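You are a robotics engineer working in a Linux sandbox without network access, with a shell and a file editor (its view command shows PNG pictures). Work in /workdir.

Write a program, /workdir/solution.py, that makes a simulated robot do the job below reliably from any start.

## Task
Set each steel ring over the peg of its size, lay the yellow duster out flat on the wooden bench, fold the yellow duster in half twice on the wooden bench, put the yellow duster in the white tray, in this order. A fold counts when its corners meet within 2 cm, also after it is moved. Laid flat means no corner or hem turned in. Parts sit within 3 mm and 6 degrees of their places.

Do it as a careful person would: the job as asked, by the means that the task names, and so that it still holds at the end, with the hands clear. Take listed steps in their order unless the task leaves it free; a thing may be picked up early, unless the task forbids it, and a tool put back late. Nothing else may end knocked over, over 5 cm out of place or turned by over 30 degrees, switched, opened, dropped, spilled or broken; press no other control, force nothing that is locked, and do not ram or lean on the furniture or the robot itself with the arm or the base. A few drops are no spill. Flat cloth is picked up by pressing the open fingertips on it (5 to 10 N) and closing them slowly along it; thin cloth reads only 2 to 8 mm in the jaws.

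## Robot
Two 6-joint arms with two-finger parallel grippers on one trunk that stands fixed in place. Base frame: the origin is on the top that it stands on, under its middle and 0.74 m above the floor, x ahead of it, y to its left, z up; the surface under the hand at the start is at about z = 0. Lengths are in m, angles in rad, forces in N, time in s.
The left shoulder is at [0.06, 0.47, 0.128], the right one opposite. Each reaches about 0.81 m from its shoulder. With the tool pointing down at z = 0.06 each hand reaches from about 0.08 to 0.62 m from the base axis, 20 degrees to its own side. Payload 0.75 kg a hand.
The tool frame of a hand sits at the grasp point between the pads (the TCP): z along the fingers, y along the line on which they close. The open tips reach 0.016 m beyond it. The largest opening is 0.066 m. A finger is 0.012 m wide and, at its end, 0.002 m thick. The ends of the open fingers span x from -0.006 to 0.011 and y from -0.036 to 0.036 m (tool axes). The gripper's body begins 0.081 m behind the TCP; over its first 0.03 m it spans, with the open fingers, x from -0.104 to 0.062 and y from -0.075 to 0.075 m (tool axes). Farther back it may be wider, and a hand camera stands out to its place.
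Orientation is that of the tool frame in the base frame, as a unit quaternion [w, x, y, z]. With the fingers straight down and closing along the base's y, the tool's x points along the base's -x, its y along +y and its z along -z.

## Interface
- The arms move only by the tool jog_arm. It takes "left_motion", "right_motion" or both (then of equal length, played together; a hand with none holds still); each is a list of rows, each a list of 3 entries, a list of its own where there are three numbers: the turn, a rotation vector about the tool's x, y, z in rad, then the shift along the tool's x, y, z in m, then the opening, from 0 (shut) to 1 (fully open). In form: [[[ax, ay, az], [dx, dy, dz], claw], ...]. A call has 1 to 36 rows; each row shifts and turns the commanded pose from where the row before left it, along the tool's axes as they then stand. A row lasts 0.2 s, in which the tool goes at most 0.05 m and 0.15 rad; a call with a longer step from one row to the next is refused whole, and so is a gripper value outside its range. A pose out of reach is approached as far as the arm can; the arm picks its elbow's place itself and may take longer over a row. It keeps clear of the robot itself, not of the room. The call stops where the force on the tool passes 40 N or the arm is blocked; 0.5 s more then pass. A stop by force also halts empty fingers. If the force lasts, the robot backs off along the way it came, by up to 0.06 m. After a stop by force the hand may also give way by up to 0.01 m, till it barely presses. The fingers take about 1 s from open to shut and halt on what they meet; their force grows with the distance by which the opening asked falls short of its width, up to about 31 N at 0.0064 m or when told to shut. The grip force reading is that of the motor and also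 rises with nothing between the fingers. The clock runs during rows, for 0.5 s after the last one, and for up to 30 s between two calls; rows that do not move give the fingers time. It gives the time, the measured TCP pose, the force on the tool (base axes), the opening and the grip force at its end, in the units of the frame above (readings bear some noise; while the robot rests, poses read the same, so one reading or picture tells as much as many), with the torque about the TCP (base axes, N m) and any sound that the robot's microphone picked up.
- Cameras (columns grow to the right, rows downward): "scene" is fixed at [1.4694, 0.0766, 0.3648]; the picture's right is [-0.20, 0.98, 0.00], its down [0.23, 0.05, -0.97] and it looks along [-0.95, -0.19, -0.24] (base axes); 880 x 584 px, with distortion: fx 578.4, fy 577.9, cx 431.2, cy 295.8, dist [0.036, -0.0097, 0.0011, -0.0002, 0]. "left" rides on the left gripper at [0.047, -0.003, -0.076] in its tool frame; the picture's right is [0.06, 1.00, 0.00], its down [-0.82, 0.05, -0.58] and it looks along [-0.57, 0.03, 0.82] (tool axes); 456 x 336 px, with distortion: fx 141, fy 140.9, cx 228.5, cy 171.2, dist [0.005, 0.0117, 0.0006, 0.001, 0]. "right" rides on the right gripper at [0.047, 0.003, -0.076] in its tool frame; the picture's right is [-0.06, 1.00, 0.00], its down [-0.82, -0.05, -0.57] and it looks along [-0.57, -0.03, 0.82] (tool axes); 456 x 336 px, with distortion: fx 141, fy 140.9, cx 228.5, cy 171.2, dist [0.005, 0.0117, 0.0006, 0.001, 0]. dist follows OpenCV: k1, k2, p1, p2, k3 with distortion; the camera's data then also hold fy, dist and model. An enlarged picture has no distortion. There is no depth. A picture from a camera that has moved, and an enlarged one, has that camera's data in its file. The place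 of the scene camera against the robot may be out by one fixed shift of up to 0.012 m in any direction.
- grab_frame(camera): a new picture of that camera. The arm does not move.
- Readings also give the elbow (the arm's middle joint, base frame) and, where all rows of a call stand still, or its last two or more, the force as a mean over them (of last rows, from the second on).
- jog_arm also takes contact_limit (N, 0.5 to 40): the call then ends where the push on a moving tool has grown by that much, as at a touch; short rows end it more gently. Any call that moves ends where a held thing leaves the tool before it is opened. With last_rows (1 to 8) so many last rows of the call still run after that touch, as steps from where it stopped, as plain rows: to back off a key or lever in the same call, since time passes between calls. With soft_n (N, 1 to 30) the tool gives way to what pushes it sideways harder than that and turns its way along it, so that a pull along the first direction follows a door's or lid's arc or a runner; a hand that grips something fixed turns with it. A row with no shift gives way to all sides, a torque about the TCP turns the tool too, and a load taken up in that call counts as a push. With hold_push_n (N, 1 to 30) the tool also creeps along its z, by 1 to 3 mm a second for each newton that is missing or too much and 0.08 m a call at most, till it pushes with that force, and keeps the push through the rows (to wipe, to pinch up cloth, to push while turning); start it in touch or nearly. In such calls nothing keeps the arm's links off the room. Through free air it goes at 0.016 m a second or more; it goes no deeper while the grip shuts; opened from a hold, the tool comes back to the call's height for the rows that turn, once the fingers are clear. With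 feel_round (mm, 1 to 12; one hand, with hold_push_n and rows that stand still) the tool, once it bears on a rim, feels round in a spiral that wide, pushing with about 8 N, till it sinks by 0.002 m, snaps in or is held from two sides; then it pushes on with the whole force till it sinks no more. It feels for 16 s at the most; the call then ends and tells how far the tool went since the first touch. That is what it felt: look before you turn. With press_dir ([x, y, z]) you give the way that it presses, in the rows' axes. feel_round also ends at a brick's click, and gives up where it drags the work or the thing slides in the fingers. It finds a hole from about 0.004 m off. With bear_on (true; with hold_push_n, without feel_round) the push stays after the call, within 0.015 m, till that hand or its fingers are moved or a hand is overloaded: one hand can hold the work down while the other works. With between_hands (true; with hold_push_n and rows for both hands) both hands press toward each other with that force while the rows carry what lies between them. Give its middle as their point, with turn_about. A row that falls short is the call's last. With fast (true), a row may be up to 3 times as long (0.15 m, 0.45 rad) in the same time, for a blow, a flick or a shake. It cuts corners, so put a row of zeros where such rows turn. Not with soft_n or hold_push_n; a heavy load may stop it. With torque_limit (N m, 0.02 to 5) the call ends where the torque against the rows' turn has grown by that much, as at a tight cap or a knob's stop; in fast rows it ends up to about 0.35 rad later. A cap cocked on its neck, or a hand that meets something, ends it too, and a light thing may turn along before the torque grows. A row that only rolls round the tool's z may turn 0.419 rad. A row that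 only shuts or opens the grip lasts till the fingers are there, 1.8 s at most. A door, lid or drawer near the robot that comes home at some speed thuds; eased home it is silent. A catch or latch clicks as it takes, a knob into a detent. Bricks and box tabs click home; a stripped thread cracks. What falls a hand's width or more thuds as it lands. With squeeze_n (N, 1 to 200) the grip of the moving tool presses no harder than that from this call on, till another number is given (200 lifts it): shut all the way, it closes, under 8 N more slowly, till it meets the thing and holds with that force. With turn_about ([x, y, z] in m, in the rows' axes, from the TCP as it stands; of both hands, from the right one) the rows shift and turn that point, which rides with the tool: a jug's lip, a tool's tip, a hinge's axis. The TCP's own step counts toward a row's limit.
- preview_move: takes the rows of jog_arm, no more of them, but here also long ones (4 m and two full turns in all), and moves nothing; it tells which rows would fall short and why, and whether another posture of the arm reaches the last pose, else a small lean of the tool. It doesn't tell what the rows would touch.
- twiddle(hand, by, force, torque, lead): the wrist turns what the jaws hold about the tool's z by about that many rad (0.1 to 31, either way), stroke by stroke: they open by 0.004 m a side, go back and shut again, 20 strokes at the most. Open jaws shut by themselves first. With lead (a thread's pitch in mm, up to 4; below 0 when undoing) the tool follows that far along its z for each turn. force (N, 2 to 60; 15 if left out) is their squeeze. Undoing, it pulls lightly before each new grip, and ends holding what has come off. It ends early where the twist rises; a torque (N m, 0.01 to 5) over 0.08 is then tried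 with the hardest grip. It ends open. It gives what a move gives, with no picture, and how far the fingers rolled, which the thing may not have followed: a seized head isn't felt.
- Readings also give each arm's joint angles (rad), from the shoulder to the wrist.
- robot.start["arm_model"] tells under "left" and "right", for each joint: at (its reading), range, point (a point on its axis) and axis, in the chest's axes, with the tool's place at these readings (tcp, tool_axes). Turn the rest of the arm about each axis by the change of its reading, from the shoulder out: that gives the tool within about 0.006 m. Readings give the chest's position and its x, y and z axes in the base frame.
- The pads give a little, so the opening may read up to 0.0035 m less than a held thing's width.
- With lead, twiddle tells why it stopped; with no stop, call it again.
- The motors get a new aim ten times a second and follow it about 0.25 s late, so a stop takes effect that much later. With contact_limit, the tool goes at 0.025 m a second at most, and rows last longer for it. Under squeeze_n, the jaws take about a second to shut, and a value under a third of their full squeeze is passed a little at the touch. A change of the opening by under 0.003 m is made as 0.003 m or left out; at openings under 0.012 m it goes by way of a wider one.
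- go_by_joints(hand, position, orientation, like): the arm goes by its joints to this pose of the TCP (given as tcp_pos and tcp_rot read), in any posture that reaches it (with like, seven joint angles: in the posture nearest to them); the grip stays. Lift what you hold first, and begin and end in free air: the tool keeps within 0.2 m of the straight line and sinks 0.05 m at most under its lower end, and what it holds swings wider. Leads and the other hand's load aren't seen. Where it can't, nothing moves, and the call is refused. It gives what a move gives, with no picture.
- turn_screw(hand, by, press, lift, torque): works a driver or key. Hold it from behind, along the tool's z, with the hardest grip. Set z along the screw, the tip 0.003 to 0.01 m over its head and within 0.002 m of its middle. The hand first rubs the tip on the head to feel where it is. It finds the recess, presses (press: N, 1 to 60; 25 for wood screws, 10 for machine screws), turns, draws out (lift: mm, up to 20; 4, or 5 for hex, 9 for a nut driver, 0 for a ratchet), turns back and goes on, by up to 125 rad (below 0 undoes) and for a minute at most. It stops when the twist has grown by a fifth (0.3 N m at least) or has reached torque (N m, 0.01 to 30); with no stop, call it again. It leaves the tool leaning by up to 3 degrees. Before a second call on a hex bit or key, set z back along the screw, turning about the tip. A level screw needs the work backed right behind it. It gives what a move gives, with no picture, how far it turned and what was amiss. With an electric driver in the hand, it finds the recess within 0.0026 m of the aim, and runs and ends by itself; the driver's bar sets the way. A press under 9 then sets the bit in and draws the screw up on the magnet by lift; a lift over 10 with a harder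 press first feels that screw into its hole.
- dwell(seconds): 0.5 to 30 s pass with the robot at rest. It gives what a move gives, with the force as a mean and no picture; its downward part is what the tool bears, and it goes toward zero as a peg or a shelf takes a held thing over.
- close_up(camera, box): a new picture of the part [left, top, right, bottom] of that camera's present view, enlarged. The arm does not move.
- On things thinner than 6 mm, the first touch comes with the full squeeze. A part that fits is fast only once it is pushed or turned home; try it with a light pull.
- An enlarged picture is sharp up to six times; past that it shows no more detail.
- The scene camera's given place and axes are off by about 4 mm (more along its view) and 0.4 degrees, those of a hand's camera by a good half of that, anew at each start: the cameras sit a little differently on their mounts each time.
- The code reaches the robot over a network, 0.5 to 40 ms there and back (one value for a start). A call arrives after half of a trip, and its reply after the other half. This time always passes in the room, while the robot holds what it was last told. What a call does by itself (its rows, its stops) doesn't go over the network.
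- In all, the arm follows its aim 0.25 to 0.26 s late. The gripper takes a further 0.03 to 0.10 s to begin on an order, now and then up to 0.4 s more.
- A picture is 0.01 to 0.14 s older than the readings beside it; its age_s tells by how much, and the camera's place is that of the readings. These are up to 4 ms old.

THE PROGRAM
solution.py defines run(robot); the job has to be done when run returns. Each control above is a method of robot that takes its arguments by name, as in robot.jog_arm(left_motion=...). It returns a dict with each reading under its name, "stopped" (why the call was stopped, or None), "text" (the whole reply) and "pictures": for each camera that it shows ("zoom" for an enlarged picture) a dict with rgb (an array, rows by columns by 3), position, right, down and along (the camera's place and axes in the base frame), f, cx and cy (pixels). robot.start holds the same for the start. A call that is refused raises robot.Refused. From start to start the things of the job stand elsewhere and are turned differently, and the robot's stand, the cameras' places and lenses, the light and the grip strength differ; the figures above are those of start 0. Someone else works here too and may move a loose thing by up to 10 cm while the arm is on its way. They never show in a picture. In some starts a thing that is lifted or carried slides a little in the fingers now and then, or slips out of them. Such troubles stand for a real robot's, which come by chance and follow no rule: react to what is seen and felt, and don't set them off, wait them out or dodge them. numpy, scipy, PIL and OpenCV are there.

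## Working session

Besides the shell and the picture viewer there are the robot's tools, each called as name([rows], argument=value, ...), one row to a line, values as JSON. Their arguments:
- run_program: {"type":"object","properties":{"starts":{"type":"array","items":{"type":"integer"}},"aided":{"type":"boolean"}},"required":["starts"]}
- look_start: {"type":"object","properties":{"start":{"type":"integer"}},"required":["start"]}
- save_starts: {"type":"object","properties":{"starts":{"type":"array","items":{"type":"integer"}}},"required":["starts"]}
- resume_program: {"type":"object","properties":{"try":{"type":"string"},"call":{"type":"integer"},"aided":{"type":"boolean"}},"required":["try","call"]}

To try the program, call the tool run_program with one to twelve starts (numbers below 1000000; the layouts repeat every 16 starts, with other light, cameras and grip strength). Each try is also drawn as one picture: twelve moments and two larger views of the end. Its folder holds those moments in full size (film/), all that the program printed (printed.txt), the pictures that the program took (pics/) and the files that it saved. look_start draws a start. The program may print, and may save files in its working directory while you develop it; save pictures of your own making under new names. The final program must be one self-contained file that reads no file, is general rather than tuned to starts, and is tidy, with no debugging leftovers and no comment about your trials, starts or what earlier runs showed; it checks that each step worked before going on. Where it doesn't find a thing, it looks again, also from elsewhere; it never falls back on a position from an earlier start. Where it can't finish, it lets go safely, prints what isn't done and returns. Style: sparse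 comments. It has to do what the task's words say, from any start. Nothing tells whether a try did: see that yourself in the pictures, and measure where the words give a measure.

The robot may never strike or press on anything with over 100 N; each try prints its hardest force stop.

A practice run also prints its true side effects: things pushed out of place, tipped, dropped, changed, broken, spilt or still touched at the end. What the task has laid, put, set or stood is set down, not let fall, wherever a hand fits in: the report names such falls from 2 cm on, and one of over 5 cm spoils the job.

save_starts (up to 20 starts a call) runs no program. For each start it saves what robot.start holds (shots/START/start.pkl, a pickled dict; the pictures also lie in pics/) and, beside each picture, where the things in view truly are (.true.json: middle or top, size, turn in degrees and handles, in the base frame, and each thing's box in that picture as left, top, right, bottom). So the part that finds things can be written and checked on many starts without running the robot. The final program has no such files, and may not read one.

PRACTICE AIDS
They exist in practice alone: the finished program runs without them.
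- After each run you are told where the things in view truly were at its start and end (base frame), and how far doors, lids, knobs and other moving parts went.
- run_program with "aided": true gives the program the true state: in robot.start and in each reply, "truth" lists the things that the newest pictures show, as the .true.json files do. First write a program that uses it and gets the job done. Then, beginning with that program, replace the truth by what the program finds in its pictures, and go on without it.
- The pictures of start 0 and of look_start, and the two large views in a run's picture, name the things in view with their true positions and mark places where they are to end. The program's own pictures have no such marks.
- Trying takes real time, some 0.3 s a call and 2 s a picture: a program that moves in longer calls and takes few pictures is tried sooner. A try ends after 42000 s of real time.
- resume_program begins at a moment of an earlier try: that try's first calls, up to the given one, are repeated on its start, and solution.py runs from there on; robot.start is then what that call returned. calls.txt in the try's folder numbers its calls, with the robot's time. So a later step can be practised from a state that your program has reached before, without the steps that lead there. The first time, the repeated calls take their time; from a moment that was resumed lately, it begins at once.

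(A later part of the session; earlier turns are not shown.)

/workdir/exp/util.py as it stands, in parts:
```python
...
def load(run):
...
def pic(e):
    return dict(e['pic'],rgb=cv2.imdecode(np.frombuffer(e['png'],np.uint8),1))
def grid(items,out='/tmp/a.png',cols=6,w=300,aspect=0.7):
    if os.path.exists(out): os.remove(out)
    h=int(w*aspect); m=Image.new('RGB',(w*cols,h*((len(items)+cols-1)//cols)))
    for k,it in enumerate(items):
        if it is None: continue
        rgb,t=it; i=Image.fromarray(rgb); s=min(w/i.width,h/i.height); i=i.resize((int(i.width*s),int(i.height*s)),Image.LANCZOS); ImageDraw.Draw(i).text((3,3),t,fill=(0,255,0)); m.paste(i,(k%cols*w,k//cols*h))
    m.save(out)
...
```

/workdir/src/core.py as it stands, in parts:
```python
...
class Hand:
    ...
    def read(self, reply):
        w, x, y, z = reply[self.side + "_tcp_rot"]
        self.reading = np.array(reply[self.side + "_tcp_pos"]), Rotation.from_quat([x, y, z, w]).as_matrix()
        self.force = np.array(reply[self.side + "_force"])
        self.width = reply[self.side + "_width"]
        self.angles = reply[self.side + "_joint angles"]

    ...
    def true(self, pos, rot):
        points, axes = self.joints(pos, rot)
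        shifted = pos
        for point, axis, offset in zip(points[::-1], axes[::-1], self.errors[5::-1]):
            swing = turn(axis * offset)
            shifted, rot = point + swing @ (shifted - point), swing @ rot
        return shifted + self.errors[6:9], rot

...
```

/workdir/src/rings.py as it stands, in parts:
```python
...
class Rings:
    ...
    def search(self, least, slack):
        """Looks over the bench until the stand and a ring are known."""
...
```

```bash
cd /workdir && cat src/sheet.py src/dev.py exp/m1.py exp/util.py
```

```text
SIDE = 0.289
TRAY = 0.11
RIM = 0.022
BLUR = 1.3
INSET = 0.02


def angle_between(a, b):
    """The turn about z that takes a to b, from 0 to a full turn."""
    return np.arctan2(np.cross(a, b)[..., 2], (a * b).sum(-1)) % (2 * np.pi)


def swept(outline):
    return np.cross(outline, np.roll(outline, -1, 0))[:, 2].sum() / 2


def colours(view, centre, half):
    """Places round a point with their yellowness, warmth and light as against the bench's wood."""
    places, logs, valid = view.plan(centre, half)
    hue, red = yellowness(logs), logs[..., 0] - logs[..., 1]
    wood = valid & (red > 0.08) & (abs(hue) < 0.22)
    measures = np.stack([hue, logs[..., 0] - logs[..., 2], logs.mean(2)])
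    usual = np.median(measures[:, wood], 1) if wood.sum() > 200 else np.array([0.0, 0.6, 4.8])
    shown = view.inside(view.project(places))
    yellow = shown & (hue - usual[0] > 0.18) & (red > -0.08) & (logs.max(2) > np.where(valid, 3.9, 4.5))
    plain = shown & (measures[1] - usual[1] > -0.15) & (measures[2] - usual[2] > -0.35)
    return (places, valid | yellow | plain, yellow, *(measures - usual[:, None, None]))


class Corner:
    """A place on the duster's outline: its tip, the two edges that leave it, and how unlike a bare corner it is."""

    def __init__(self, tip, edges, flaw=0.0):
        self.tip, self.edges, self.flaw = at(tip, 0.0), np.array(edges), flaw
        self.inward = unit(self.edges.sum(0))

    def beside(self, way, distance):
        """The place that far along the edge which runs most nearly that way."""
        along = self.edges[(self.edges @ way).argmax()]
        inward = unit(self.inward - along * (self.inward @ along))
        return Corner(self.tip + along * distance, [inward, inward], self.flaw) if distance else self


class Sheet:
    """The duster as one picture shows it from above."""

    def __init__(self, view, centre, half, z=0.002):
        self.view, self.z = view, z
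        self.places, valid, yellow, hue, warmth, light = colours(view, at(centre, z), half)
        self.cloth = cv2.morphologyEx(yellow.astype(np.uint8), cv2.MORPH_OPEN, np.ones((3, 3)))
        contours = cv2.findContours(self.cloth, cv2.RETR_EXTERNAL, cv2.CHAIN_APPROX_NONE)[0]
        contour = max(contours, key=cv2.contourArea, default=None)
        if contour is None or cv2.contourArea(contour) * GRID ** 2 < 0.0008:
            raise Trouble("the duster is not to be seen")
        points = gaussian_filter1d(self.places[contour[::-1, 0, 1], contour[::-1, 0, 0]] * [1, 1, 0], 1, axis=0, mode="wrap")
        points = np.r_[points, points[:1]]
        run = np.r_[0, np.cumsum(norm(np.diff(points, axis=0)))]
        outline = np.stack([np.interp(np.arange(0, run[-1], 0.001), run, column) for column in points.T], 1)
        outline = outline[::int(np.sign(swept(outline)))]
        inward = np.cross(UP, unit(np.roll(outline, -4, 0) - np.roll(outline, 4, 0)))
        self.outline = outline + inward * (BLUR * view.pixel(centre) - GRID / 2)
        self.area = swept(self.outline) / SIDE ** 2
        self.middle = (outline.min(0) + outline.max(0)) / 2
        self.hidden = cv2.dilate(np.pad(~valid[1:-1, 1:-1], 1, constant_values=True).astype(np.uint8), np.ones((7, 7)))
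        self.whole = self.value(self.hidden, self.outline).mean() < 0.02
        self.foreign = valid & ((hue < -0.3) | (warmth < -0.33)) & ~yellow
        smooth = cv2.GaussianBlur(light, (0, 0), 1.0)
        self.rough = np.hypot(*np.gradient(smooth)) * cv2.erode(self.cloth, np.ones((7, 7)))
        fine, coarse = (angle_between(*(np.roll(self.outline, way * span, 0) - self.outline for way in (-1, 1))) for span in (20, 40))
        sharp = -1.5 * fine - coarse
        found = (sharp == maximum_filter(sharp, 51, mode="wrap")) & ((fine < 2.25) | (coarse < 2.35))
        self.corners = [self.corner(index) for index in np.flatnonzero(found & (self.value(self.hidden, self.outline) == 0))]

    def value(self, image, points):
        cells = np.clip(np.round((points - self.places[0, 0]) / GRID).astype(int), 0, len(image) - 1)
        return image[cells[..., 0], cells[..., 1]]

    def corner(self, index):
        tip = self.outline[index]
        sides = [self.outline[(index + way * np.arange(6, 36)) % len(self.outline)] for way in (1, -1)]
        edges = np.array([unit(side[-10:].mean(0) - side[:10].mean(0)) for side in sides])
        crook = max(np.ptp(np.cross(side, edge)[:, 2]) for side, edge in zip(sides, edges))
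        meeting = np.linalg.lstsq(np.cross(UP, edges)[:, :2], [np.cross(UP, edge) @ side.mean(0) for side, edge in zip(sides, edges)], rcond=0.1)[0]
        blunt = norm(meeting - tip[:2])
        corner = Corner(meeting if blunt < 0.005 else tip, edges)
        inside = tip + np.mgrid[0.004:0.03:0.002, 0.004:0.03:0.002].T @ edges
        outside = tip - 0.011 * corner.inward + np.r_[0.004 * ROUND, 0.009 * ROUND]
        corner.parts = np.array([abs(angle_between(*edges) - np.pi / 2) / 0.3, crook / 0.004, min(2.0, max(0.0, blunt - 0.003) / 0.004),
                                 min(3.0, np.percentile(self.value(self.rough, inside), 95) / 0.03),
                                 4 * min(1.0, 4 * self.value(self.foreign, outside).mean()), 6 * self.value(self.cloth, outside).mean()])
        corner.flaw = corner.parts.sum()
        return corner

    def deepest(self, ground):
        """The place farthest inside the outline, on ground as low as can be."""
        depths = cv2.distanceTransform(self.cloth, cv2.DIST_L2, 5) * GRID
        place = self.places.reshape(-1, 3)[(depths / (1 + 400 * ground(self.places))).argmax()]
        return at(place, ground(place))

    def near(self, point, reach):
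        """The best corner within reach of the point, if there is one."""
        close = [corner for corner in self.corners if norm(corner.tip - point) < reach]
        return min(close, key=lambda corner: corner.flaw + 4 * norm(corner.tip - point) / reach, default=None)

    def foremost(self, guess):
        """The place on the outline that stands for a corner which is turned in, if there is one."""
        close = self.outline[(norm(self.outline - guess.tip) < 0.06) & (self.value(self.hidden, self.outline) == 0)]
        if len(close) and guess.flaw > 8:
            return Corner(close[((close - guess.tip) @ guess.inward + 0.3 * norm(close - guess.tip)).argmin()], guess.edges, 9.0)

    def beside(self, corner, way, distance):
        """The place on the outline that far from a corner, along the edge which runs most nearly that way."""
        place = corner.beside(way, distance)
        along = np.cross(UP, place.inward)
        depths, runs = (self.outline - place.tip) @ place.inward, (self.outline - place.tip) @ along
        near = (abs(runs) < distance - 0.012) & (abs(depths) < 0.02) & (self.value(self.hidden, self.outline) == 0)
        close = near & (abs(runs) < 0.008)
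        if close.sum() < 8:
            return place
        inward = unit(place.inward - np.clip(np.polyfit(runs[near], depths[near], 1)[0], -0.15, 0.15) * along)
        return Corner(place.tip + depths[close].min() * place.inward, [inward, inward], corner.flaw)

    def square(self, guess):
        """The place near a guess where two straight edges would meet; its flaw is how many millimetres the tip falls short."""
        tip, shown = guess.tip, self.outline[self.value(self.hidden, self.outline) == 0]
        for band in (0.03, 0.015, 0.008):
            for along, aside in (guess.edges, guess.edges[::-1]):
                runs, depths = (shown - tip) @ along, (shown - tip) @ aside
                near = (abs(runs - 0.05) < 0.025) & (abs(depths) < band)
                if near.sum() < 15:
                    return None
                tip = tip + np.median(depths[near]) * aside
        return Corner(tip, guess.edges, 1000 * min((shown[norm(shown - tip) < 0.06] - tip) @ guess.inward, default=0.06))

    def stagger(self, corner):
        """How far the layers' edges lie apart along either side of a corner, by steps in the outline and by edges inside it."""
        shown, spans = self.outline[self.value(self.hidden, self.outline) == 0], []
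        rough, steps = cv2.dilate(self.rough, np.ones((3, 3))), np.arange(0.0, 0.075, GRID)
        for along, aside in (corner.edges, corner.edges[::-1]):
            runs, depths = (shown - corner.tip) @ along, (shown - corner.tip) @ aside
            rim = depths[(runs > 0.008) & (runs < 0.055) & (depths < np.maximum(runs, 0.03))]
            lines = self.value(rough, corner.tip + steps[:, None, None] * aside + steps[10:27, None] * along)
            inner = max(steps[np.percentile(lines, 30, axis=1) > 0.045] - 0.004, default=0.0)
            spans.append(max(inner, rim.max(initial=0.0)) - rim.min(initial=0.0))
        return np.array(spans)

    def squared(self):
        return [self.square(corner) or corner for corner in self.frame()]

    def hem(self, side):
        """How far the outline lies inside one of the four sides, from near one end of it to near the other."""
        first, second = np.roll(self.squared(), -side)[:2]
        along = unit(second.tip - first.tip)
        runs, depths = (self.outline - first.tip) @ along, (self.outline - first.tip) @ np.cross(UP, along)
        return np.array([min(depths[abs(runs - run) < 0.004], default=0.0) for run in np.linspace(0.03, norm(second.tip - first.tip) - 0.03, 21)])

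    def frame(self):
        """The corners of the rectangle round it: near right, far right, far left, near left."""
        box = np.c_[cv2.boxPoints(cv2.minAreaRect(self.outline[:, :2].astype(np.float32))), np.zeros(4)]
        box = box[np.argsort([heading(point - box.mean(0)) for point in box])]
        return [Corner(box[i], unit(box[[i - 3, i - 1]] - box[i]), 99.0) for i in range(4)]


def halving(sheet, corners, side, depth=INSET):
    """The place that far inside the middle of the right, far, left or near side."""
    first, second = corners[side].tip, corners[side - 3].tip
    return (first + second) / 2 + (depth + sheet.hem(side)[10]) * np.cross(UP, unit(second - first))


def sides(corners):
    """Lengths of the right, far, left and near side."""
    tips = np.array([corner.tip for corner in corners])
    return norm(np.roll(tips, -1, 0) - tips)


def find_tray(view, centre, half):
    """[x, y, z, yaw] of the white square with the tray's size that stands out best from the wood."""
    places, valid, yellow, hue, warmth, light = colours(view, at(centre, RIM), half)
    white = (valid & (warmth < -0.28) & (light > -0.15))[::3, ::3].astype(np.float32)
    wood = (valid & ~yellow & (warmth > -0.2))[::3, ::3].astype(np.float32)
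    offsets = np.mgrid[-42:43, -42:43].transpose(1, 2, 0) * 3 * GRID
    trials = []
    for yaw in np.radians(np.arange(-45, 45, 5)):
        out = abs(offsets @ turn(yaw * UP)[:2, :2]).max(-1) - TRAY
        inner, outer = (out < 0) & (out > -0.03), (out > 0.003) & (out < 0.018)
        score = sum(cv2.filter2D(image, -1, (mask / mask.sum()).astype(np.float32), borderType=cv2.BORDER_CONSTANT)
                    for image, mask in ((white - wood, inner), (0.5 * wood - white, outer)))
        trials.append((score.max(), yaw, places[::3, ::3].reshape(-1, 3)[score.argmax()]))
    score, yaw, place = max(trials, key=lambda trial: trial[0])
    log('   tray', round(float(score), 2), place, round(np.degrees(yaw)))  # dev
    return np.r_[at(place, 0.0), yaw] if score > 0.75 else None


def find_edge(view, centre, half):
    """The y at which the bench's wood gives way to the floor on the left."""
    places, valid, yellow, hue, warmth, light = colours(view, centre, half)
    rows = abs(places[:, 0, 0] - centre[0]) < 0.04
    profile = np.ma.median(np.ma.masked_array(warmth, ~valid | yellow)[rows], axis=0).filled(np.nan)
    for index in range(16, len(profile) - 24):
        wood, floor = np.median(profile[index - 16:index - 2]), profile[index + 3:index + 24].max()
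        if wood > -0.15 and wood - floor > 0.2:
            near = np.clip((profile[index - 4:index + 12] - floor) / (wood - floor), 0, 1)
            return places[0, index - 4, 1] + (near.sum() - 0.5) * GRID
import os, time, pickle, traceback
_LOG = open('log.txt', 'w', buffering=1)
_T0 = time.time()
DEV = {'truth': None, 'pics': 0, 't': 0, 'tag': '', 'n': 0}
START = int(os.getcwd().split('start')[-1].split('_')[0])
NAMES = {'eight': 8, 'twelve': 12, 'sixteen': 16, 'twenty': 20, 'twenty-four': 24, 'thirty': 30}
def log(*a):
    with np.printoptions(precision=4, suppress=True, linewidth=220):
        print(*a, file=_LOG)
def dev_note(body, r, rows=None, options=None):
    dev_merge(r); dt = r['time'] - DEV['t']; DEV['t'] = r['time']; DEV['n'] += 1
    DEV['read'] = {k: v for k, v in r.items() if k not in ('pictures', 'truth', 'text')}
    if time.time() - _T0 > DEV.get('limit', 1e9): raise SystemExit
    extra = [l[:200] for l in r['text'].split('\n') if not l.startswith(('left_', 'right_', 'chest', 'time', 'left joints allow', 'right joints allow', 'stops so far', 'truth'))]
    s = f"  [{time.time()-_T0:.0f}s t={r['time']:.1f} #{DEV['n']}]"
    for h in body.hands:
        if rows is None or h.side + '_motion' in rows:
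            a = h.aim; e = (h.now - a) * 1000
            s += f" {h.side[0].upper()} {np.round(a,3).tolist()} e {np.round(e[:3],1).tolist()}{np.round(e[3:]).astype(int).tolist()} F {h.force.tolist()} w {h.width*1000:.1f}"
    log(s, *extra)
    with open('moves.pkl', 'ab') as f:
        pickle.dump(dict(r={k: v for k, v in r.items() if k not in ('pictures', 'truth')}, sent={h.side: h.sent for h in body.hands}, rows=rows, options=options), f)
def dev_truth(name):
    T = [t for t in (DEV['truth'] or []) if name in t['name']]
    return T[0] if T else None
def dev_ring(bore):
    T = [t for t in (DEV['truth'] or []) if 'setting ring' in t['name'] and NAMES[t['name'].split()[0]] == bore]
    return T[0] if T else None
def dev_peg(bore):
    T = dev_truth('ring stand')
    return None if T is None else at(T['centre'], PEG_TOP) + [PEG_PLACE[bore] - 0.12, 0, 0]
def dev_cloth(tag=''):
    T = dev_truth('yellow duster')
    if T is None: return None
    c = np.array(T['own_corners'])
    log('DUSTER', tag, 'open', T['lies_open'], 'top', T['top_z'], 'own', T['own_corners'], 'sides', np.linalg.norm(c-np.roll(c,-1,0),axis=1).round(3), 'diag', np.linalg.norm(c[:2]-c[2:],axis=1).round(3))
    return T
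def dev_pic(reply, name, box, body):
    p = list(reply['pictures'].values())[0]
    dev_merge(reply); DEV['n'] += 1
    e = dict(cam=name, box=box, tag=DEV['tag'], pic=dict(p, rgb=None), truth=reply.get('truth'), t=DEV['t'], n=DEV['pics'],
             read=DEV.get('read'), png=cv2.imencode('.png', p['rgb'])[1].tobytes())
    if name != 'scene': e['errors'] = getattr(body, name).errors.copy()
    with open('log.pkl', 'ab') as f: pickle.dump(e, f)
    log('  pic', DEV['pics'], name, DEV['tag']); DEV['pics'] += 1
def dev_merge(r):
    DEV['truth'] = list({t['name']: t for t in (DEV['truth'] or []) + (r.get('truth') or [])}.values())
def dev_marks(R):
    log('MARKS stand', R.stand.place if R.stand else None, {b: (((m.place[:3] - dev_ring(b)['centre'] - [0, 0, .007]) * 1000).round().tolist() if dev_ring(b) else m.place[:3].round(3).tolist()) for b, m in R.loose.items()})
    for h in R.body.hands: log('   errors', h.side, (h.errors * 1000).round(1))
def dev_grasp(hand, ring, pose):
    T = dev_ring(ring.bore)
    log('GRASP', hand.side, ring.bore, ring.middle, 'tilt', round(np.degrees(ring.tilt)), 'swing', round(np.degrees(pose[3] - hand.bearing(pose))), 'tool', round(np.degrees(pose[4])), *([] if not T else ['err', ((ring.middle - T['centre']) * 1000).round(1), T['tilt']]))
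def dev_held(hand, held, ring, peg):
    T = dev_ring(ring.bore); P = dev_peg(ring.bore); seen = Held(hand, ring)
    log('HELD', ring.bore, 'score', round(ring.score, 2), 'was', (held.middle * 1000).round(1), round(np.degrees(held.tilt), 1), 'seen', (seen.middle * 1000).round(1), round(np.degrees(seen.tilt), 1), 'lean', np.degrees(ring.lean).round(1),
        *([] if not T or P is None else ['relerr', ((ring.middle - peg - T['centre'] + P) * 1000).round(1), 'ringz', round((ring.middle[2] - T['centre'][2]) * 1000, 1), 'tilt', T['tilt']]))
def dev_over(R, hand, held, peg):
    T = dev_ring(held.bore); P = dev_peg(held.bore)
    if T and P is not None: log('OVER', held.bore, ((T['centre'] - P) * 1000).round(1), T['tilt'])
def dev_placed(view, ring, peg):
    T = dev_ring(ring.bore); P = dev_peg(ring.bore)
    log('PLACED', ring.bore, 'score', round(ring.score, 2), 'off', ((view.ground(view.project(ring.top), SEAT + THICK) - peg) * 1000).round(1)[:2], 'z', round(ring.top[2] * 1000, 1), 'tilt', round(np.degrees(ring.tilt), 1), *([] if not T or P is None else ['true', ((T['centre'] - P) * 1000).round(1), T['tilt']]))
def dev_scene(body, P, zoom, tag):
    ref = body.robot.start['pictures']['scene']; q = (np.array(P) - ref['position']) @ np.array([ref['right'], ref['down'], ref['along']]).T
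    size = np.array(ref['rgb'].shape[1::-1]); c = np.clip(ref['f'] * q[:2] / q[2] + [ref['cx'], ref['cy']] - size / zoom / 2, 0, size - size / zoom)
    box = np.r_[c, c + size / zoom].astype(int).tolist(); DEV['tag'] = tag
    dev_pic(body.robot.close_up(camera='scene', box=box), 'scene', box, body)
DEV.update(step='', lays=0)
V = {}
def dev_cloth(tag=''):
    T = dev_truth('yellow duster')
    if T is None: return None
    c = np.array(T['own_corners'])
    log('DUSTER', tag, 'open', T['lies_open'], 'top', T['top_z'], 'own', (c * 1000).round().astype(int).tolist(), 'sides', (np.linalg.norm(c-np.roll(c,-1,0),axis=1) * 1000).round().astype(int), 'diag', (np.linalg.norm(c[:2]-c[2:],axis=1) * 1000).round().astype(int))
    return T
def dev_sheet(D, sheet):
    c = sheet.squared()
    log('SHEET', f"t={DEV['t']:.0f} folds", D.folds, 'sm', int(D.smoothed), 'area %.3f' % sheet.area, sheet.whole, 'box', (sides(sheet.frame())[:2] * 1000).round(), 'sides', (sides(c) * 1000).round(), 'blunt', [round(float(k.flaw)) for k in c], 'all', [(int(k.tip[0] * 1000), int(k.tip[1] * 1000), round(float(k.flaw), 1)) for k in sheet.corners])
    dev_cloth('sheet')
    if D.folds or sheet.area > 0.9: dev_scene(D.body, sheet.middle, 2.6 + D.folds, f'state{D.folds}')
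def dev_measure(D, sheet, rough, c):
    T = dev_truth('yellow duster'); P = np.array([k.tip for k in c]); extra = []
    if T and not D.folds:
        o = np.array(T['own_corners']); o = o[[norm(o - p).argmin() for p in P]]; d = (P - o)[:, :2]
        extra = ['own', [int(norm(np.array(T['own_corners']) - p).argmin()) for p in P], 'z', (o[:, 2] * 1000).round().astype(int).tolist(), 'err', (d * 1000).round().astype(int).tolist()]
    log('MEASURE', D.folds, 'blunt', [round(float(k.flaw)) for k in c], 'sides', (sides(c) * 1000).round().astype(int).tolist(), 'dents', [round(sheet.hem(s).max() * 1000) for s in range(4)],
        'moved', ((P - [k.tip for k in rough])[:, :2] * 1000).round().astype(int).tolist(), *extra)
def dev_tamp(body, hand, corner):
    DEV['tag'] = 'tamp'; body.picture(hand, corner.tip + 0.01 * corner.inward, 2.0); T = dev_truth('yellow duster')
    if T: o = np.array(T['own_corners']); k = norm(o - corner.tip).argmin(); log('TAMP own', k, 'z', round(o[k, 2] * 1000))
def dev_tip(hand, guess, seen):
    log('TIP', DEV['tag'], hand.side, (guess.tip[:2] * 1000).round(), *([None] if seen is None else ['moved', ((seen.tip - guess.tip)[:2] * 1000).round(), 'in', round(np.degrees(heading(seen.inward))), 'flaw', round(seen.flaw, 1), getattr(seen, 'parts', np.zeros(1)).round(1)]))
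def dev_pinch(body, hand, opening, info):
    DEV['tag'] = 'up ' + DEV['step']; body.picture(hand, hand.tips - 0.03 * UP, 2.2)
    log('PINCH', DEV['step'], hand.side, round(opening * 1000), info, 'w', round(hand.width * 1000, 1), 'OK' if hand.width > 0.0008 else 'FAIL')
    T = dev_truth('yellow duster')
    if T: log('   corners from tips', ((np.array(T['own_corners']) - hand.tips) * 1000).round().astype(int).tolist())
def dev_down(body, poses):
    for h, p in poses.items(): log('DOWN', DEV['step'], h.side, ((h.now - p)[:3] * 1000).round(1), h.force, 'w', round(h.width * 1000, 1))
    dev_scene(body, np.mean([h.tips for h in poses], 0) + [0.05, 0, 0], 3, 'down ' + DEV['step']); dev_cloth('down ' + DEV['step'])
def dev_hang(body):
    tag = DEV['tag']; dev_scene(body, np.mean([h.tips for h in body.hands if h.grip < 0.1], 0) - 0.13 * UP, 2.2, 'hang ' + DEV['step']); dev_cloth('hang ' + DEV['step']); DEV['tag'] = tag
def dev_spread():
    T = dev_truth('yellow duster')
    if T is None: return 0
    c = np.array(T['own_corners']); return norm(c[:, None] - c).max()
def dev_packet(tag, body=None, point=None, *extra):
    if body is not None: dev_scene(body, point, 5, 'packet ' + tag)
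    T = dev_truth('yellow duster')
    if T: log('PACKET', DEV['step'], tag, 'own', (np.array(T['own_corners']) * 1000).round().astype(int).tolist(), 'spread', round(dev_spread() * 1000), 'open', T['lies_open'], 'top', T['top_z'], *extra)
def dev_excess(D, corner, excess, tag):
    hand = D.body.left; DEV['tag'] = 'zoom ' + tag; D.body.picture(hand, corner.tip + 0.015 * corner.inward, 4.5)
    dev_packet(tag, D.body, corner.tip + 0.05 * corner.inward, 'excess', (excess * 1000).round().astype(int).tolist(), 'leeway', round(D.leeway() * 1000, 1))
def dev_own():
    T = dev_truth('yellow duster'); return np.zeros((4, 3)) if T is None else np.array(T['own_corners'])
def dev_slide(D, tag, info):
    hand = D.body.left
    if tag != 'moved': dev_scene(D.body, hand.tips, 3.5, 'slide ' + tag)
    log('SLIDE', D.folds, tag, info, 'tips', (hand.tips * 1000).round(1), 'F', hand.force, 'own', (dev_own() * 1000).round().astype(int).tolist())
def dev_ends(D, corners, target, seen, end):
    log('ENDS over', [(c.tip[:2] * 1000).round().tolist() for c in corners], 'target', (target.tip * 1000).round(1), round(target.flaw), 'seen', (seen.tip * 1000).round(1), round(seen.flaw), 'end', (end * 1000).round(1), 'own', (dev_own() * 1000).round().astype(int).tolist())
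def dev_jaws(D, tag, point):
    hand = D.body.left; DEV['tag'] = 'jaws ' + tag; D.body.picture(hand, hand.tips, 1.0)
    dev_scene(D.body, point, 6, 'edge ' + tag)
    log('JAWS', tag, 'tips-point', ((hand.tips - point) * 1000).round(1), 'roll', round(hand.now[5], 3), 'w', round(hand.width * 1000, 1), 'F', hand.force, 'own', (dev_own() * 1000).round().astype(int).tolist())
def dev_clamp(D, end, held):
    log('PINCH fold2 left 60 held', ((held - end) * 1000).round(1), 'w', round(D.body.left.width * 1000, 1), 'OK')

ORDER = [160, 161, 162, 163, 168, 169, 170, 171, 172, 173, 174, 175]
def variant():
    i = ORDER.index(START) if START in ORDER else 0
    V.update(push=(2, 5, 2, 5, 0, 3)[i % 6], roll=(-1.3, -1.5)[(i + i // 6) % 2], aside=0.072, down2=('level', 'level', 'axial')[(i + i // 6) % 3],
             land=(0.014, 0.018)[i // 2 % 2], direct=(0, 0, 0, 0.035)[i % 4], slack=3, leeway=0.04)
    log('V', V)
def run(robot):
    body = Body(robot); DEV['truth'] = robot.start.get('truth'); DEV['limit'] = 68 * 60
    rings = Rings(body); variant()
    try:
        DEV['simlimit'] = 450
        try: rings.run()
        except Exception: log(traceback.format_exc()); print(traceback.format_exc()[-150:])
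        DEV['simlimit'] = 1e9
        log('SEATED', rings.seated, DEV['t'], 'OFF', None if dev_peg(30) is None or rings.stand is None else rings.stand.place[:3] - dev_peg(30))
        duster = Duster(body, rings.survey, rings.stand.place if rings.stand else np.array([0.41, -0.3]))
        duster.run(); log('DONE', duster.done, DEV['t'])
    except SystemExit: pass
    except Exception: log(traceback.format_exc()); print(traceback.format_exc()[-150:])
import pickle, cv2, numpy as np, sys, glob, os
from PIL import Image, ImageDraw
def load(run):
    if not run.startswith('/'): run='/workdir/runs/'+run
    L=[]
    with open(run+'/log.pkl','rb') as f:
        while True:
            try: e=pickle.load(f)
            except Exception: break
            L.append(e)
    return L
def pic(e):
    return dict(e['pic'],rgb=cv2.imdecode(np.frombuffer(e['png'],np.uint8),1))
def grid(items,out='/tmp/a.png',cols=6,w=300,aspect=0.7):
    if os.path.exists(out): os.remove(out)
    h=int(w*aspect); m=Image.new('RGB',(w*cols,h*((len(items)+cols-1)//cols)))
    for k,it in enumerate(items):
        if it is None: continue
        rgb,t=it; i=Image.fromarray(rgb); s=min(w/i.width,h/i.height); i=i.resize((int(i.width*s),int(i.height*s)),Image.LANCZOS); ImageDraw.Draw(i).text((3,3),t,fill=(0,255,0)); m.paste(i,(k%cols*w,k//cols*h))
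    m.save(out)
if __name__=='__main__':
    # util.py cols w tagregex runs...
    import re
    cols,w,rx=int(sys.argv[1]),int(sys.argv[2]),sys.argv[3]; items=[]
    for r in sys.argv[4:]:
        r=os.path.basename(r.rstrip('/'))
        row=[(pic(e)['rgb'],f"{r.split('start')[-1]}:{e['n']} {e['tag']}") for e in load(r) if re.search(rx,e['tag']+'#'+str(e['n'])+'#'+e['cam'])]
        items+=row+([None]*(-len(row)%cols) if len(row)>cols//2 else [])
    grid(items,cols=cols,w=w)
```

```bash
cd /workdir && python3 exp/util.py 6 300 '^edge (before|round|shut)' runs/030_start160 runs/030_start162 runs/030_start163 runs/030_start171
```

```text
(no output)
```

View /tmp/a.png

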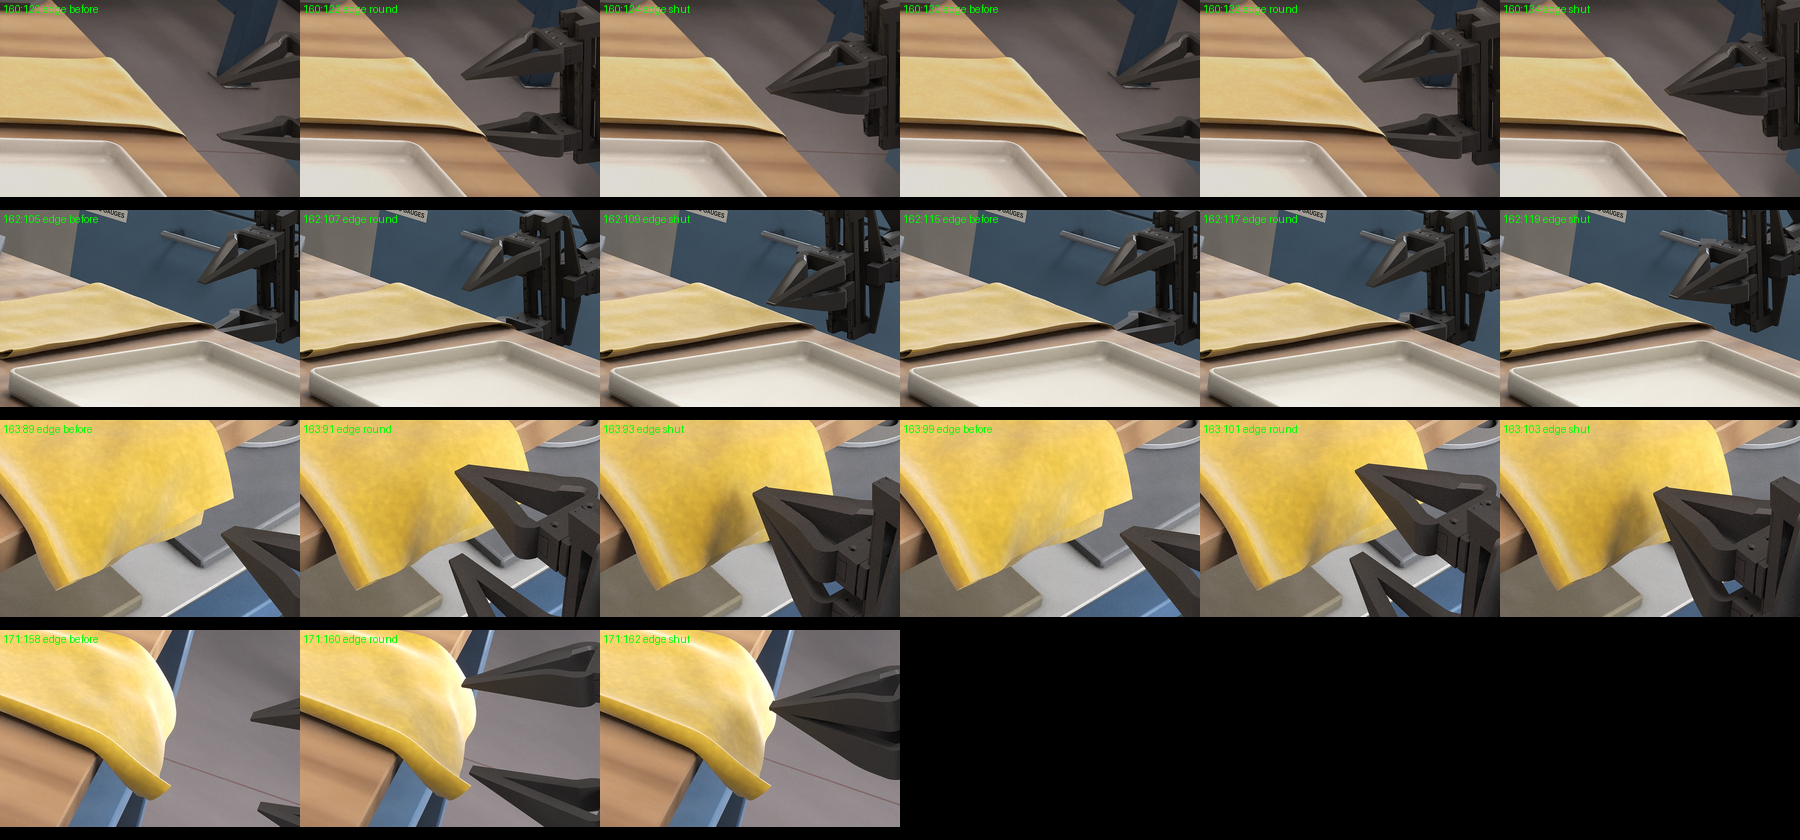

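```bash
cd /workdir && python3 - <<'E'
exec(open('exp/util.py').read().split("if __name__")[0])
import re
items=[]
for s in (169,170,172,173,174,175):
    L=load(f'030_start{s}')
    row=[(pic(e)['rgb'],f"{s}:{e['n']} {e['tag']}") for e in L if re.search('^(edge|jaws) (before|round|shut)',e['tag'])][:6]
    items+=row+[None]*(6-len(row))
grid(items,cols=6,w=300)
E
grep -h "EDGE\|ENDS\|JAWS round" runs/030_start1{60,62,63,69,70,71,72,73,74,75}/log.txt | cut -c1-330 | awk '/EDGE/{n=0} {n++; if(n<=3)print}'
```

```text
EDGE 0.5474570142797721
ENDS over [[281.0, 295.0], [426.0, 297.0], [426.0, 554.0], [281.0, 556.0]] target [281.  296.2   0. ] 0 seen [279.8 553.    0. ] -7 end [279.8 592.2   0. ] own [[281, 563, -39], [286, 578, -25], [280, 294, 2], [284, 296, 1]]
JAWS round tips-point [ 0.1  0.4 -9.3] roll -1.304 w 59.5 F [ 4.1  5.4 -4.3] own [[281, 563, -39], [286, 578, -25], [280, 294, 2], [284, 296, 1]]
EDGE 0.5529966426119832
ENDS over [[281.0, 302.0], [427.0, 306.0], [420.0, 559.0], [276.0, 559.0]] target [282.6 300.3   0. ] 5 seen [275.9 561.    0. ] 1 end [275. 597.   0.] own [[283, 567, -39], [286, 564, -35], [294, 296, 3], [287, 304, 1]]
JAWS round tips-point [  0.8  -1.  -14.9] roll -1.299 w 59.7 F [ 3.5  5.6 -4.7] own [[283, 567, -39], [286, 564, -35], [294, 296, 3], [287, 304, 1]]
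EDGE 0.5494690777920135
ENDS over [[282.0, 301.0], [426.0, 298.0], [433.0, 572.0], [292.0, 570.0]] target [282.  299.2   0. ] 2 seen [290.7 571.1   0. ] 4 end [291.8 602.5   0. ] own [[310, 566, -49], [294, 573, -32], [280, 299, 3], [286, 314, 1]]
JAWS round tips-point [ 0.4  0.8 -9.5] roll -1.504 w 59.9 F [ 3.6  4.6 -5.4] own [[310, 566, -49], [294, 573, -32], [280, 299, 3], [286, 314, 1]]
EDGE 0.647771728347875
ENDS over [[287.0, 394.0], [434.0, 399.0], [426.0, 654.0], [283.0, 655.0]] target [288.6 392.7   0. ] 4 seen [282.7 654.9   0. ] -6 end [281.8 689.7   0. ] own [[292, 394, 1], [282, 662, -29], [281, 674, -33], [289, 400, 3]]
JAWS round tips-point [-0.8  1.  -9.1] roll -1.499 w 60.0 F [ 4.9  8.3 -6.3] own [[292, 394, 1], [282, 662, -29], [281, 674, -33], [289, 400, 3]]
EDGE 0.5475218415313898
ENDS over [[281.0, 294.0], [425.0, 300.0], [418.0, 557.0], [274.0, 556.0]] target [281. 294.   0.] 1 seen [273.  553.7   0. ] -3 end [272.  591.8   0. ] own [[285, 293, 6], [287, 298, 2], [282, 558, -39], [279, 573, -22]]
JAWS round tips-point [  0.6  -0.6 -11.3] roll -1.501 w 60.0 F [ 3.6  5.2 -5.6] own [[285, 293, 6], [287, 298, 2], [282, 558, -39], [279, 573, -22]]
EDGE 0.5475617859566151
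EDGE 0.5506465036187934
ENDS over [[276.0, 304.0], [419.0, 301.0], [429.0, 574.0], [286.0, 571.0]] target [278.1 304.3   0. ] -1 seen [287.4 573.9   0. ] 4 end [288.6 605.1   0. ] own [[310, 570, -47], [288, 573, -34], [277, 299, 7], [282, 309, 4]]
JAWS round tips-point [ -0.3  -0.1 -11.4] roll -1.298 w 60.1 F [ 4.2  5.8 -4.6] own [[310, 570, -47], [288, 573, -34], [277, 299, 7], [282, 309, 4]]
EDGE 0.5494100168204071
ENDS over [[284.0, 298.0], [427.0, 296.0], [430.0, 556.0], [286.0, 555.0]] target [285.8 298.8   0. ] 5 seen [287.1 555.3   0. ] 3 end [287.4 590.7   0. ] own [[289, 300, 1], [281, 306, 7], [292, 564, -42], [292, 552, -41]]
JAWS round tips-point [  1.    1.1 -12. ] roll -1.498 w 59.6 F [ 4.4  5.2 -5.7] own [[289, 300, 1], [281, 306, 7], [292, 564, -42], [292, 552, -41]]
EDGE 0.545602415598729
ENDS over [[279.0, 292.0], [426.0, 294.0], [423.0, 551.0], [276.0, 553.0]] target [279.9 291.1   0. ] 5 seen [276.9 550.3   0. ] -1 end [276.5 588.3   0. ] own [[284, 293, 1], [281, 299, 11], [275, 571, -33], [280, 564, -28]]
JAWS round tips-point [  1.4   1.3 -11.1] roll -1.303 w 60.1 F [ 3.8  5.3 -4.3] own [[284, 293, 1], [281, 299, 11], [275, 571, -33], [280, 564, -28]]
EDGE 0.5477070586405174
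ENDS over [[282.0, 295.0], [429.0, 298.0], [422.0, 555.0], [276.0, 554.0]] target [281.3 294.3   0. ] 4 seen [275.9 555.2   0. ] -1 end [275.  590.4   0. ] own [[286, 295, 1], [282, 300, 7], [279, 571, -37], [281, 561, -34]]
JAWS round tips-point [  1.    1.  -12.9] roll -1.492 w 59.8 F [ 3.3  4.2 -5.6] own [[286, 295, 1], [282, 300, 7], [279, 571, -37], [281, 561, -34]]
EDGE 0.5463818601521099
ENDS over [[283.0, 294.0], [429.0, 292.0], [437.0, 551.0], [292.0, 553.0]] target [282.1 296.5   0. ] 7 seen [290.7 553.7   0. ] -1 end [292.3 599.    0. ] own [[303, 294, 9], [294, 313, 10], [311, 561, -47], [300, 571, -28]]
JAWS round tips-point [  1.7   1.6 -10.4] roll -1.302 w 59.7 F [ 4.5  5.  -5.1] own [[303, 294, 9], [294, 313, 10], [311, 561, -47], [300, 571, -28]]
```

View /tmp/a.png

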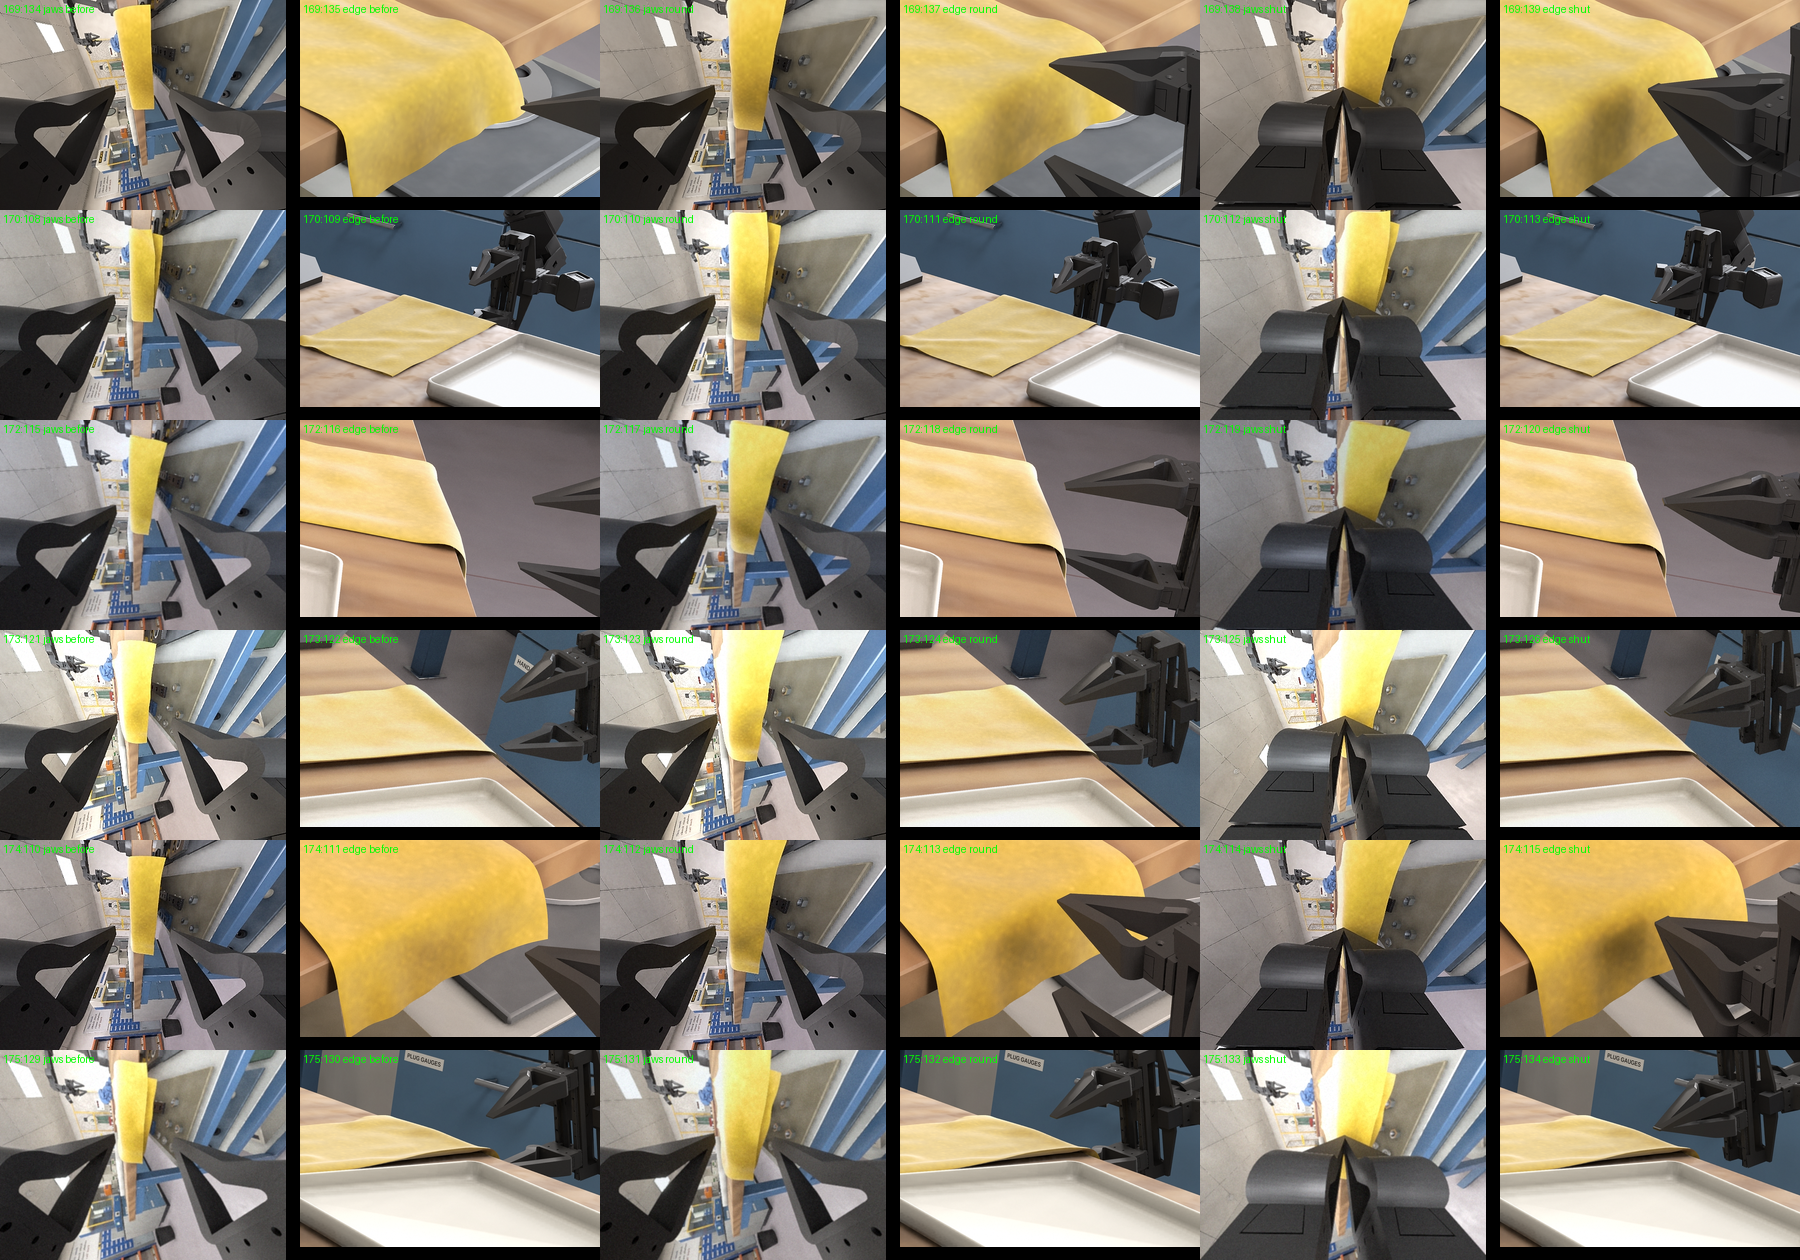

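```bash
cd /workdir && cat exp/off.py && python3 - <<'E'
import json,glob
for s in (0,1,2,9):
    T=json.load(open(glob.glob(f'shots/{s}/pics/*scene.true.json')[0]))
    T=T if isinstance(T,list) else T.get('things',T)
    for t in T:
        if 'bench' in t['name'] or 'tray' in t['name']: print(s,t)
E
python3 exp/util.py 5 360 '^edge#' runs/030_start1{60,62,63,69,70,71,72,73,74,75}
```

```text
"""offline helpers: exec(open('/workdir/exp/off.py').read())"""
import sys,time,os,pickle,json; sys.path.insert(0,'/workdir/exp')
from util import *
def log(*a): pass
exec(open('/workdir/src/core.py').read()+open('/workdir/src/see.py').read()+open('/workdir/src/sheet.py').read())
NM={'eight':8,'twelve':12,'sixteen':16,'twenty':20,'twenty-four':24,'thirty':30}
def truth(e): return {NM[t['name'].split()[0]]:t for t in e['truth'] or [] if 'setting ring' in t['name']}
def thing(e,name): return ([t for t in e['truth'] or [] if name in t['name']]+[None])[0]
def hands(s):
    st=pickle.load(open(f'/workdir/shots/{s%16}/start.pkl','rb')); return {k:Hand(k,st) for k in ('left','right')}
def view(e,H):
    h=H[e['cam']]; h.read(e['read'])
    if 'errors' in e: h.errors=e['errors']
    return View(pic(e),h)
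def dot(im,v,p,c=(0,255,0),r=3):
    for u in v.project(np.atleast_2d(p)): cv2.circle(im,(int(u[0]),int(u[1])),r,c,-1)
def drawn(v,s,scale=1):
    im=cv2.resize(v.rgb,None,fx=scale,fy=scale)
    cv2.polylines(im,[(v.project(s.outline)*scale).astype(np.int32)],True,(255,0,255),1)
    for c in s.corners:
        u=(v.project(c.tip)*scale).astype(int); w=(v.project(c.tip+c.inward*.02)*scale).astype(int); cv2.line(im,tuple(map(int,u)),tuple(map(int,w)),(0,0,255),2); cv2.putText(im,f'{c.flaw:.1f}',tuple(map(int,u)),0,.6,(0,0,0),2)
    return im
def middle_of(v): return v.ground(np.array(v.rgb.shape[1::-1])/2.,0.)
np.set_printoptions(precision=4,suppress=True,linewidth=200)
0 {'name': 'wooden bench', 'top': [0.335, -0.05, 0.0], 'size': [1.18, 0.79], 'yaw': 90.0}
0 {'name': 'white tray', 'top': [0.584, 0.359, 0.003], 'size': [0.21, 0.21], 'yaw': 91.0}
0 {'name': 'duster tray', 'centre': [0.584, 0.359, 0.011], 'size': [0.22, 0.22, 0.022], 'yaw': 91.0, 'tilt': 0, 'foot_top_z': [0.0, 0.022], 'box': [643, 354, 854, 434]}
1 {'name': 'wooden bench', 'top': [0.335, -0.05, 0.0], 'size': [1.18, 0.79], 'yaw': 90.0}
1 {'name': 'white tray', 'top': [0.585, 0.37, 0.003], 'size': [0.21, 0.21], 'yaw': 90.0}
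1 {'name': 'duster tray', 'centre': [0.585, 0.37, 0.011], 'size': [0.22, 0.22, 0.022], 'yaw': 90.0, 'tilt': 0, 'foot_top_z': [0.0, 0.022], 'box': [157, 220, 275, 302]}
2 {'name': 'wooden bench', 'top': [0.335, -0.05, 0.0], 'size': [1.18, 0.79], 'yaw': 90.0}
2 {'name': 'white tray', 'top': [0.601, 0.35, 0.003], 'size': [0.21, 0.21], 'yaw': 88.0}
2 {'name': 'duster tray', 'centre': [0.601, 0.35, 0.011], 'size': [0.22, 0.22, 0.022], 'yaw': 88.0, 'tilt': 0, 'foot_top_z': [0.0, 0.022], 'box': [642, 324, 822, 390]}
9 {'name': 'wooden bench', 'top': [0.335, 0.05, 0.0], 'size': [1.18, 0.79], 'yaw': 90.0}
9 {'name': 'white tray', 'top': [0.597, 0.468, 0.003], 'size': [0.21, 0.21], 'yaw': 91.0}
9 {'name': 'duster tray', 'centre': [0.597, 0.468, 0.011], 'size': [0.22, 0.22, 0.022], 'yaw': 91.0, 'tilt': 0, 'foot_top_z': [0.0, 0.022], 'box': [436, 375, 663, 526]}
```

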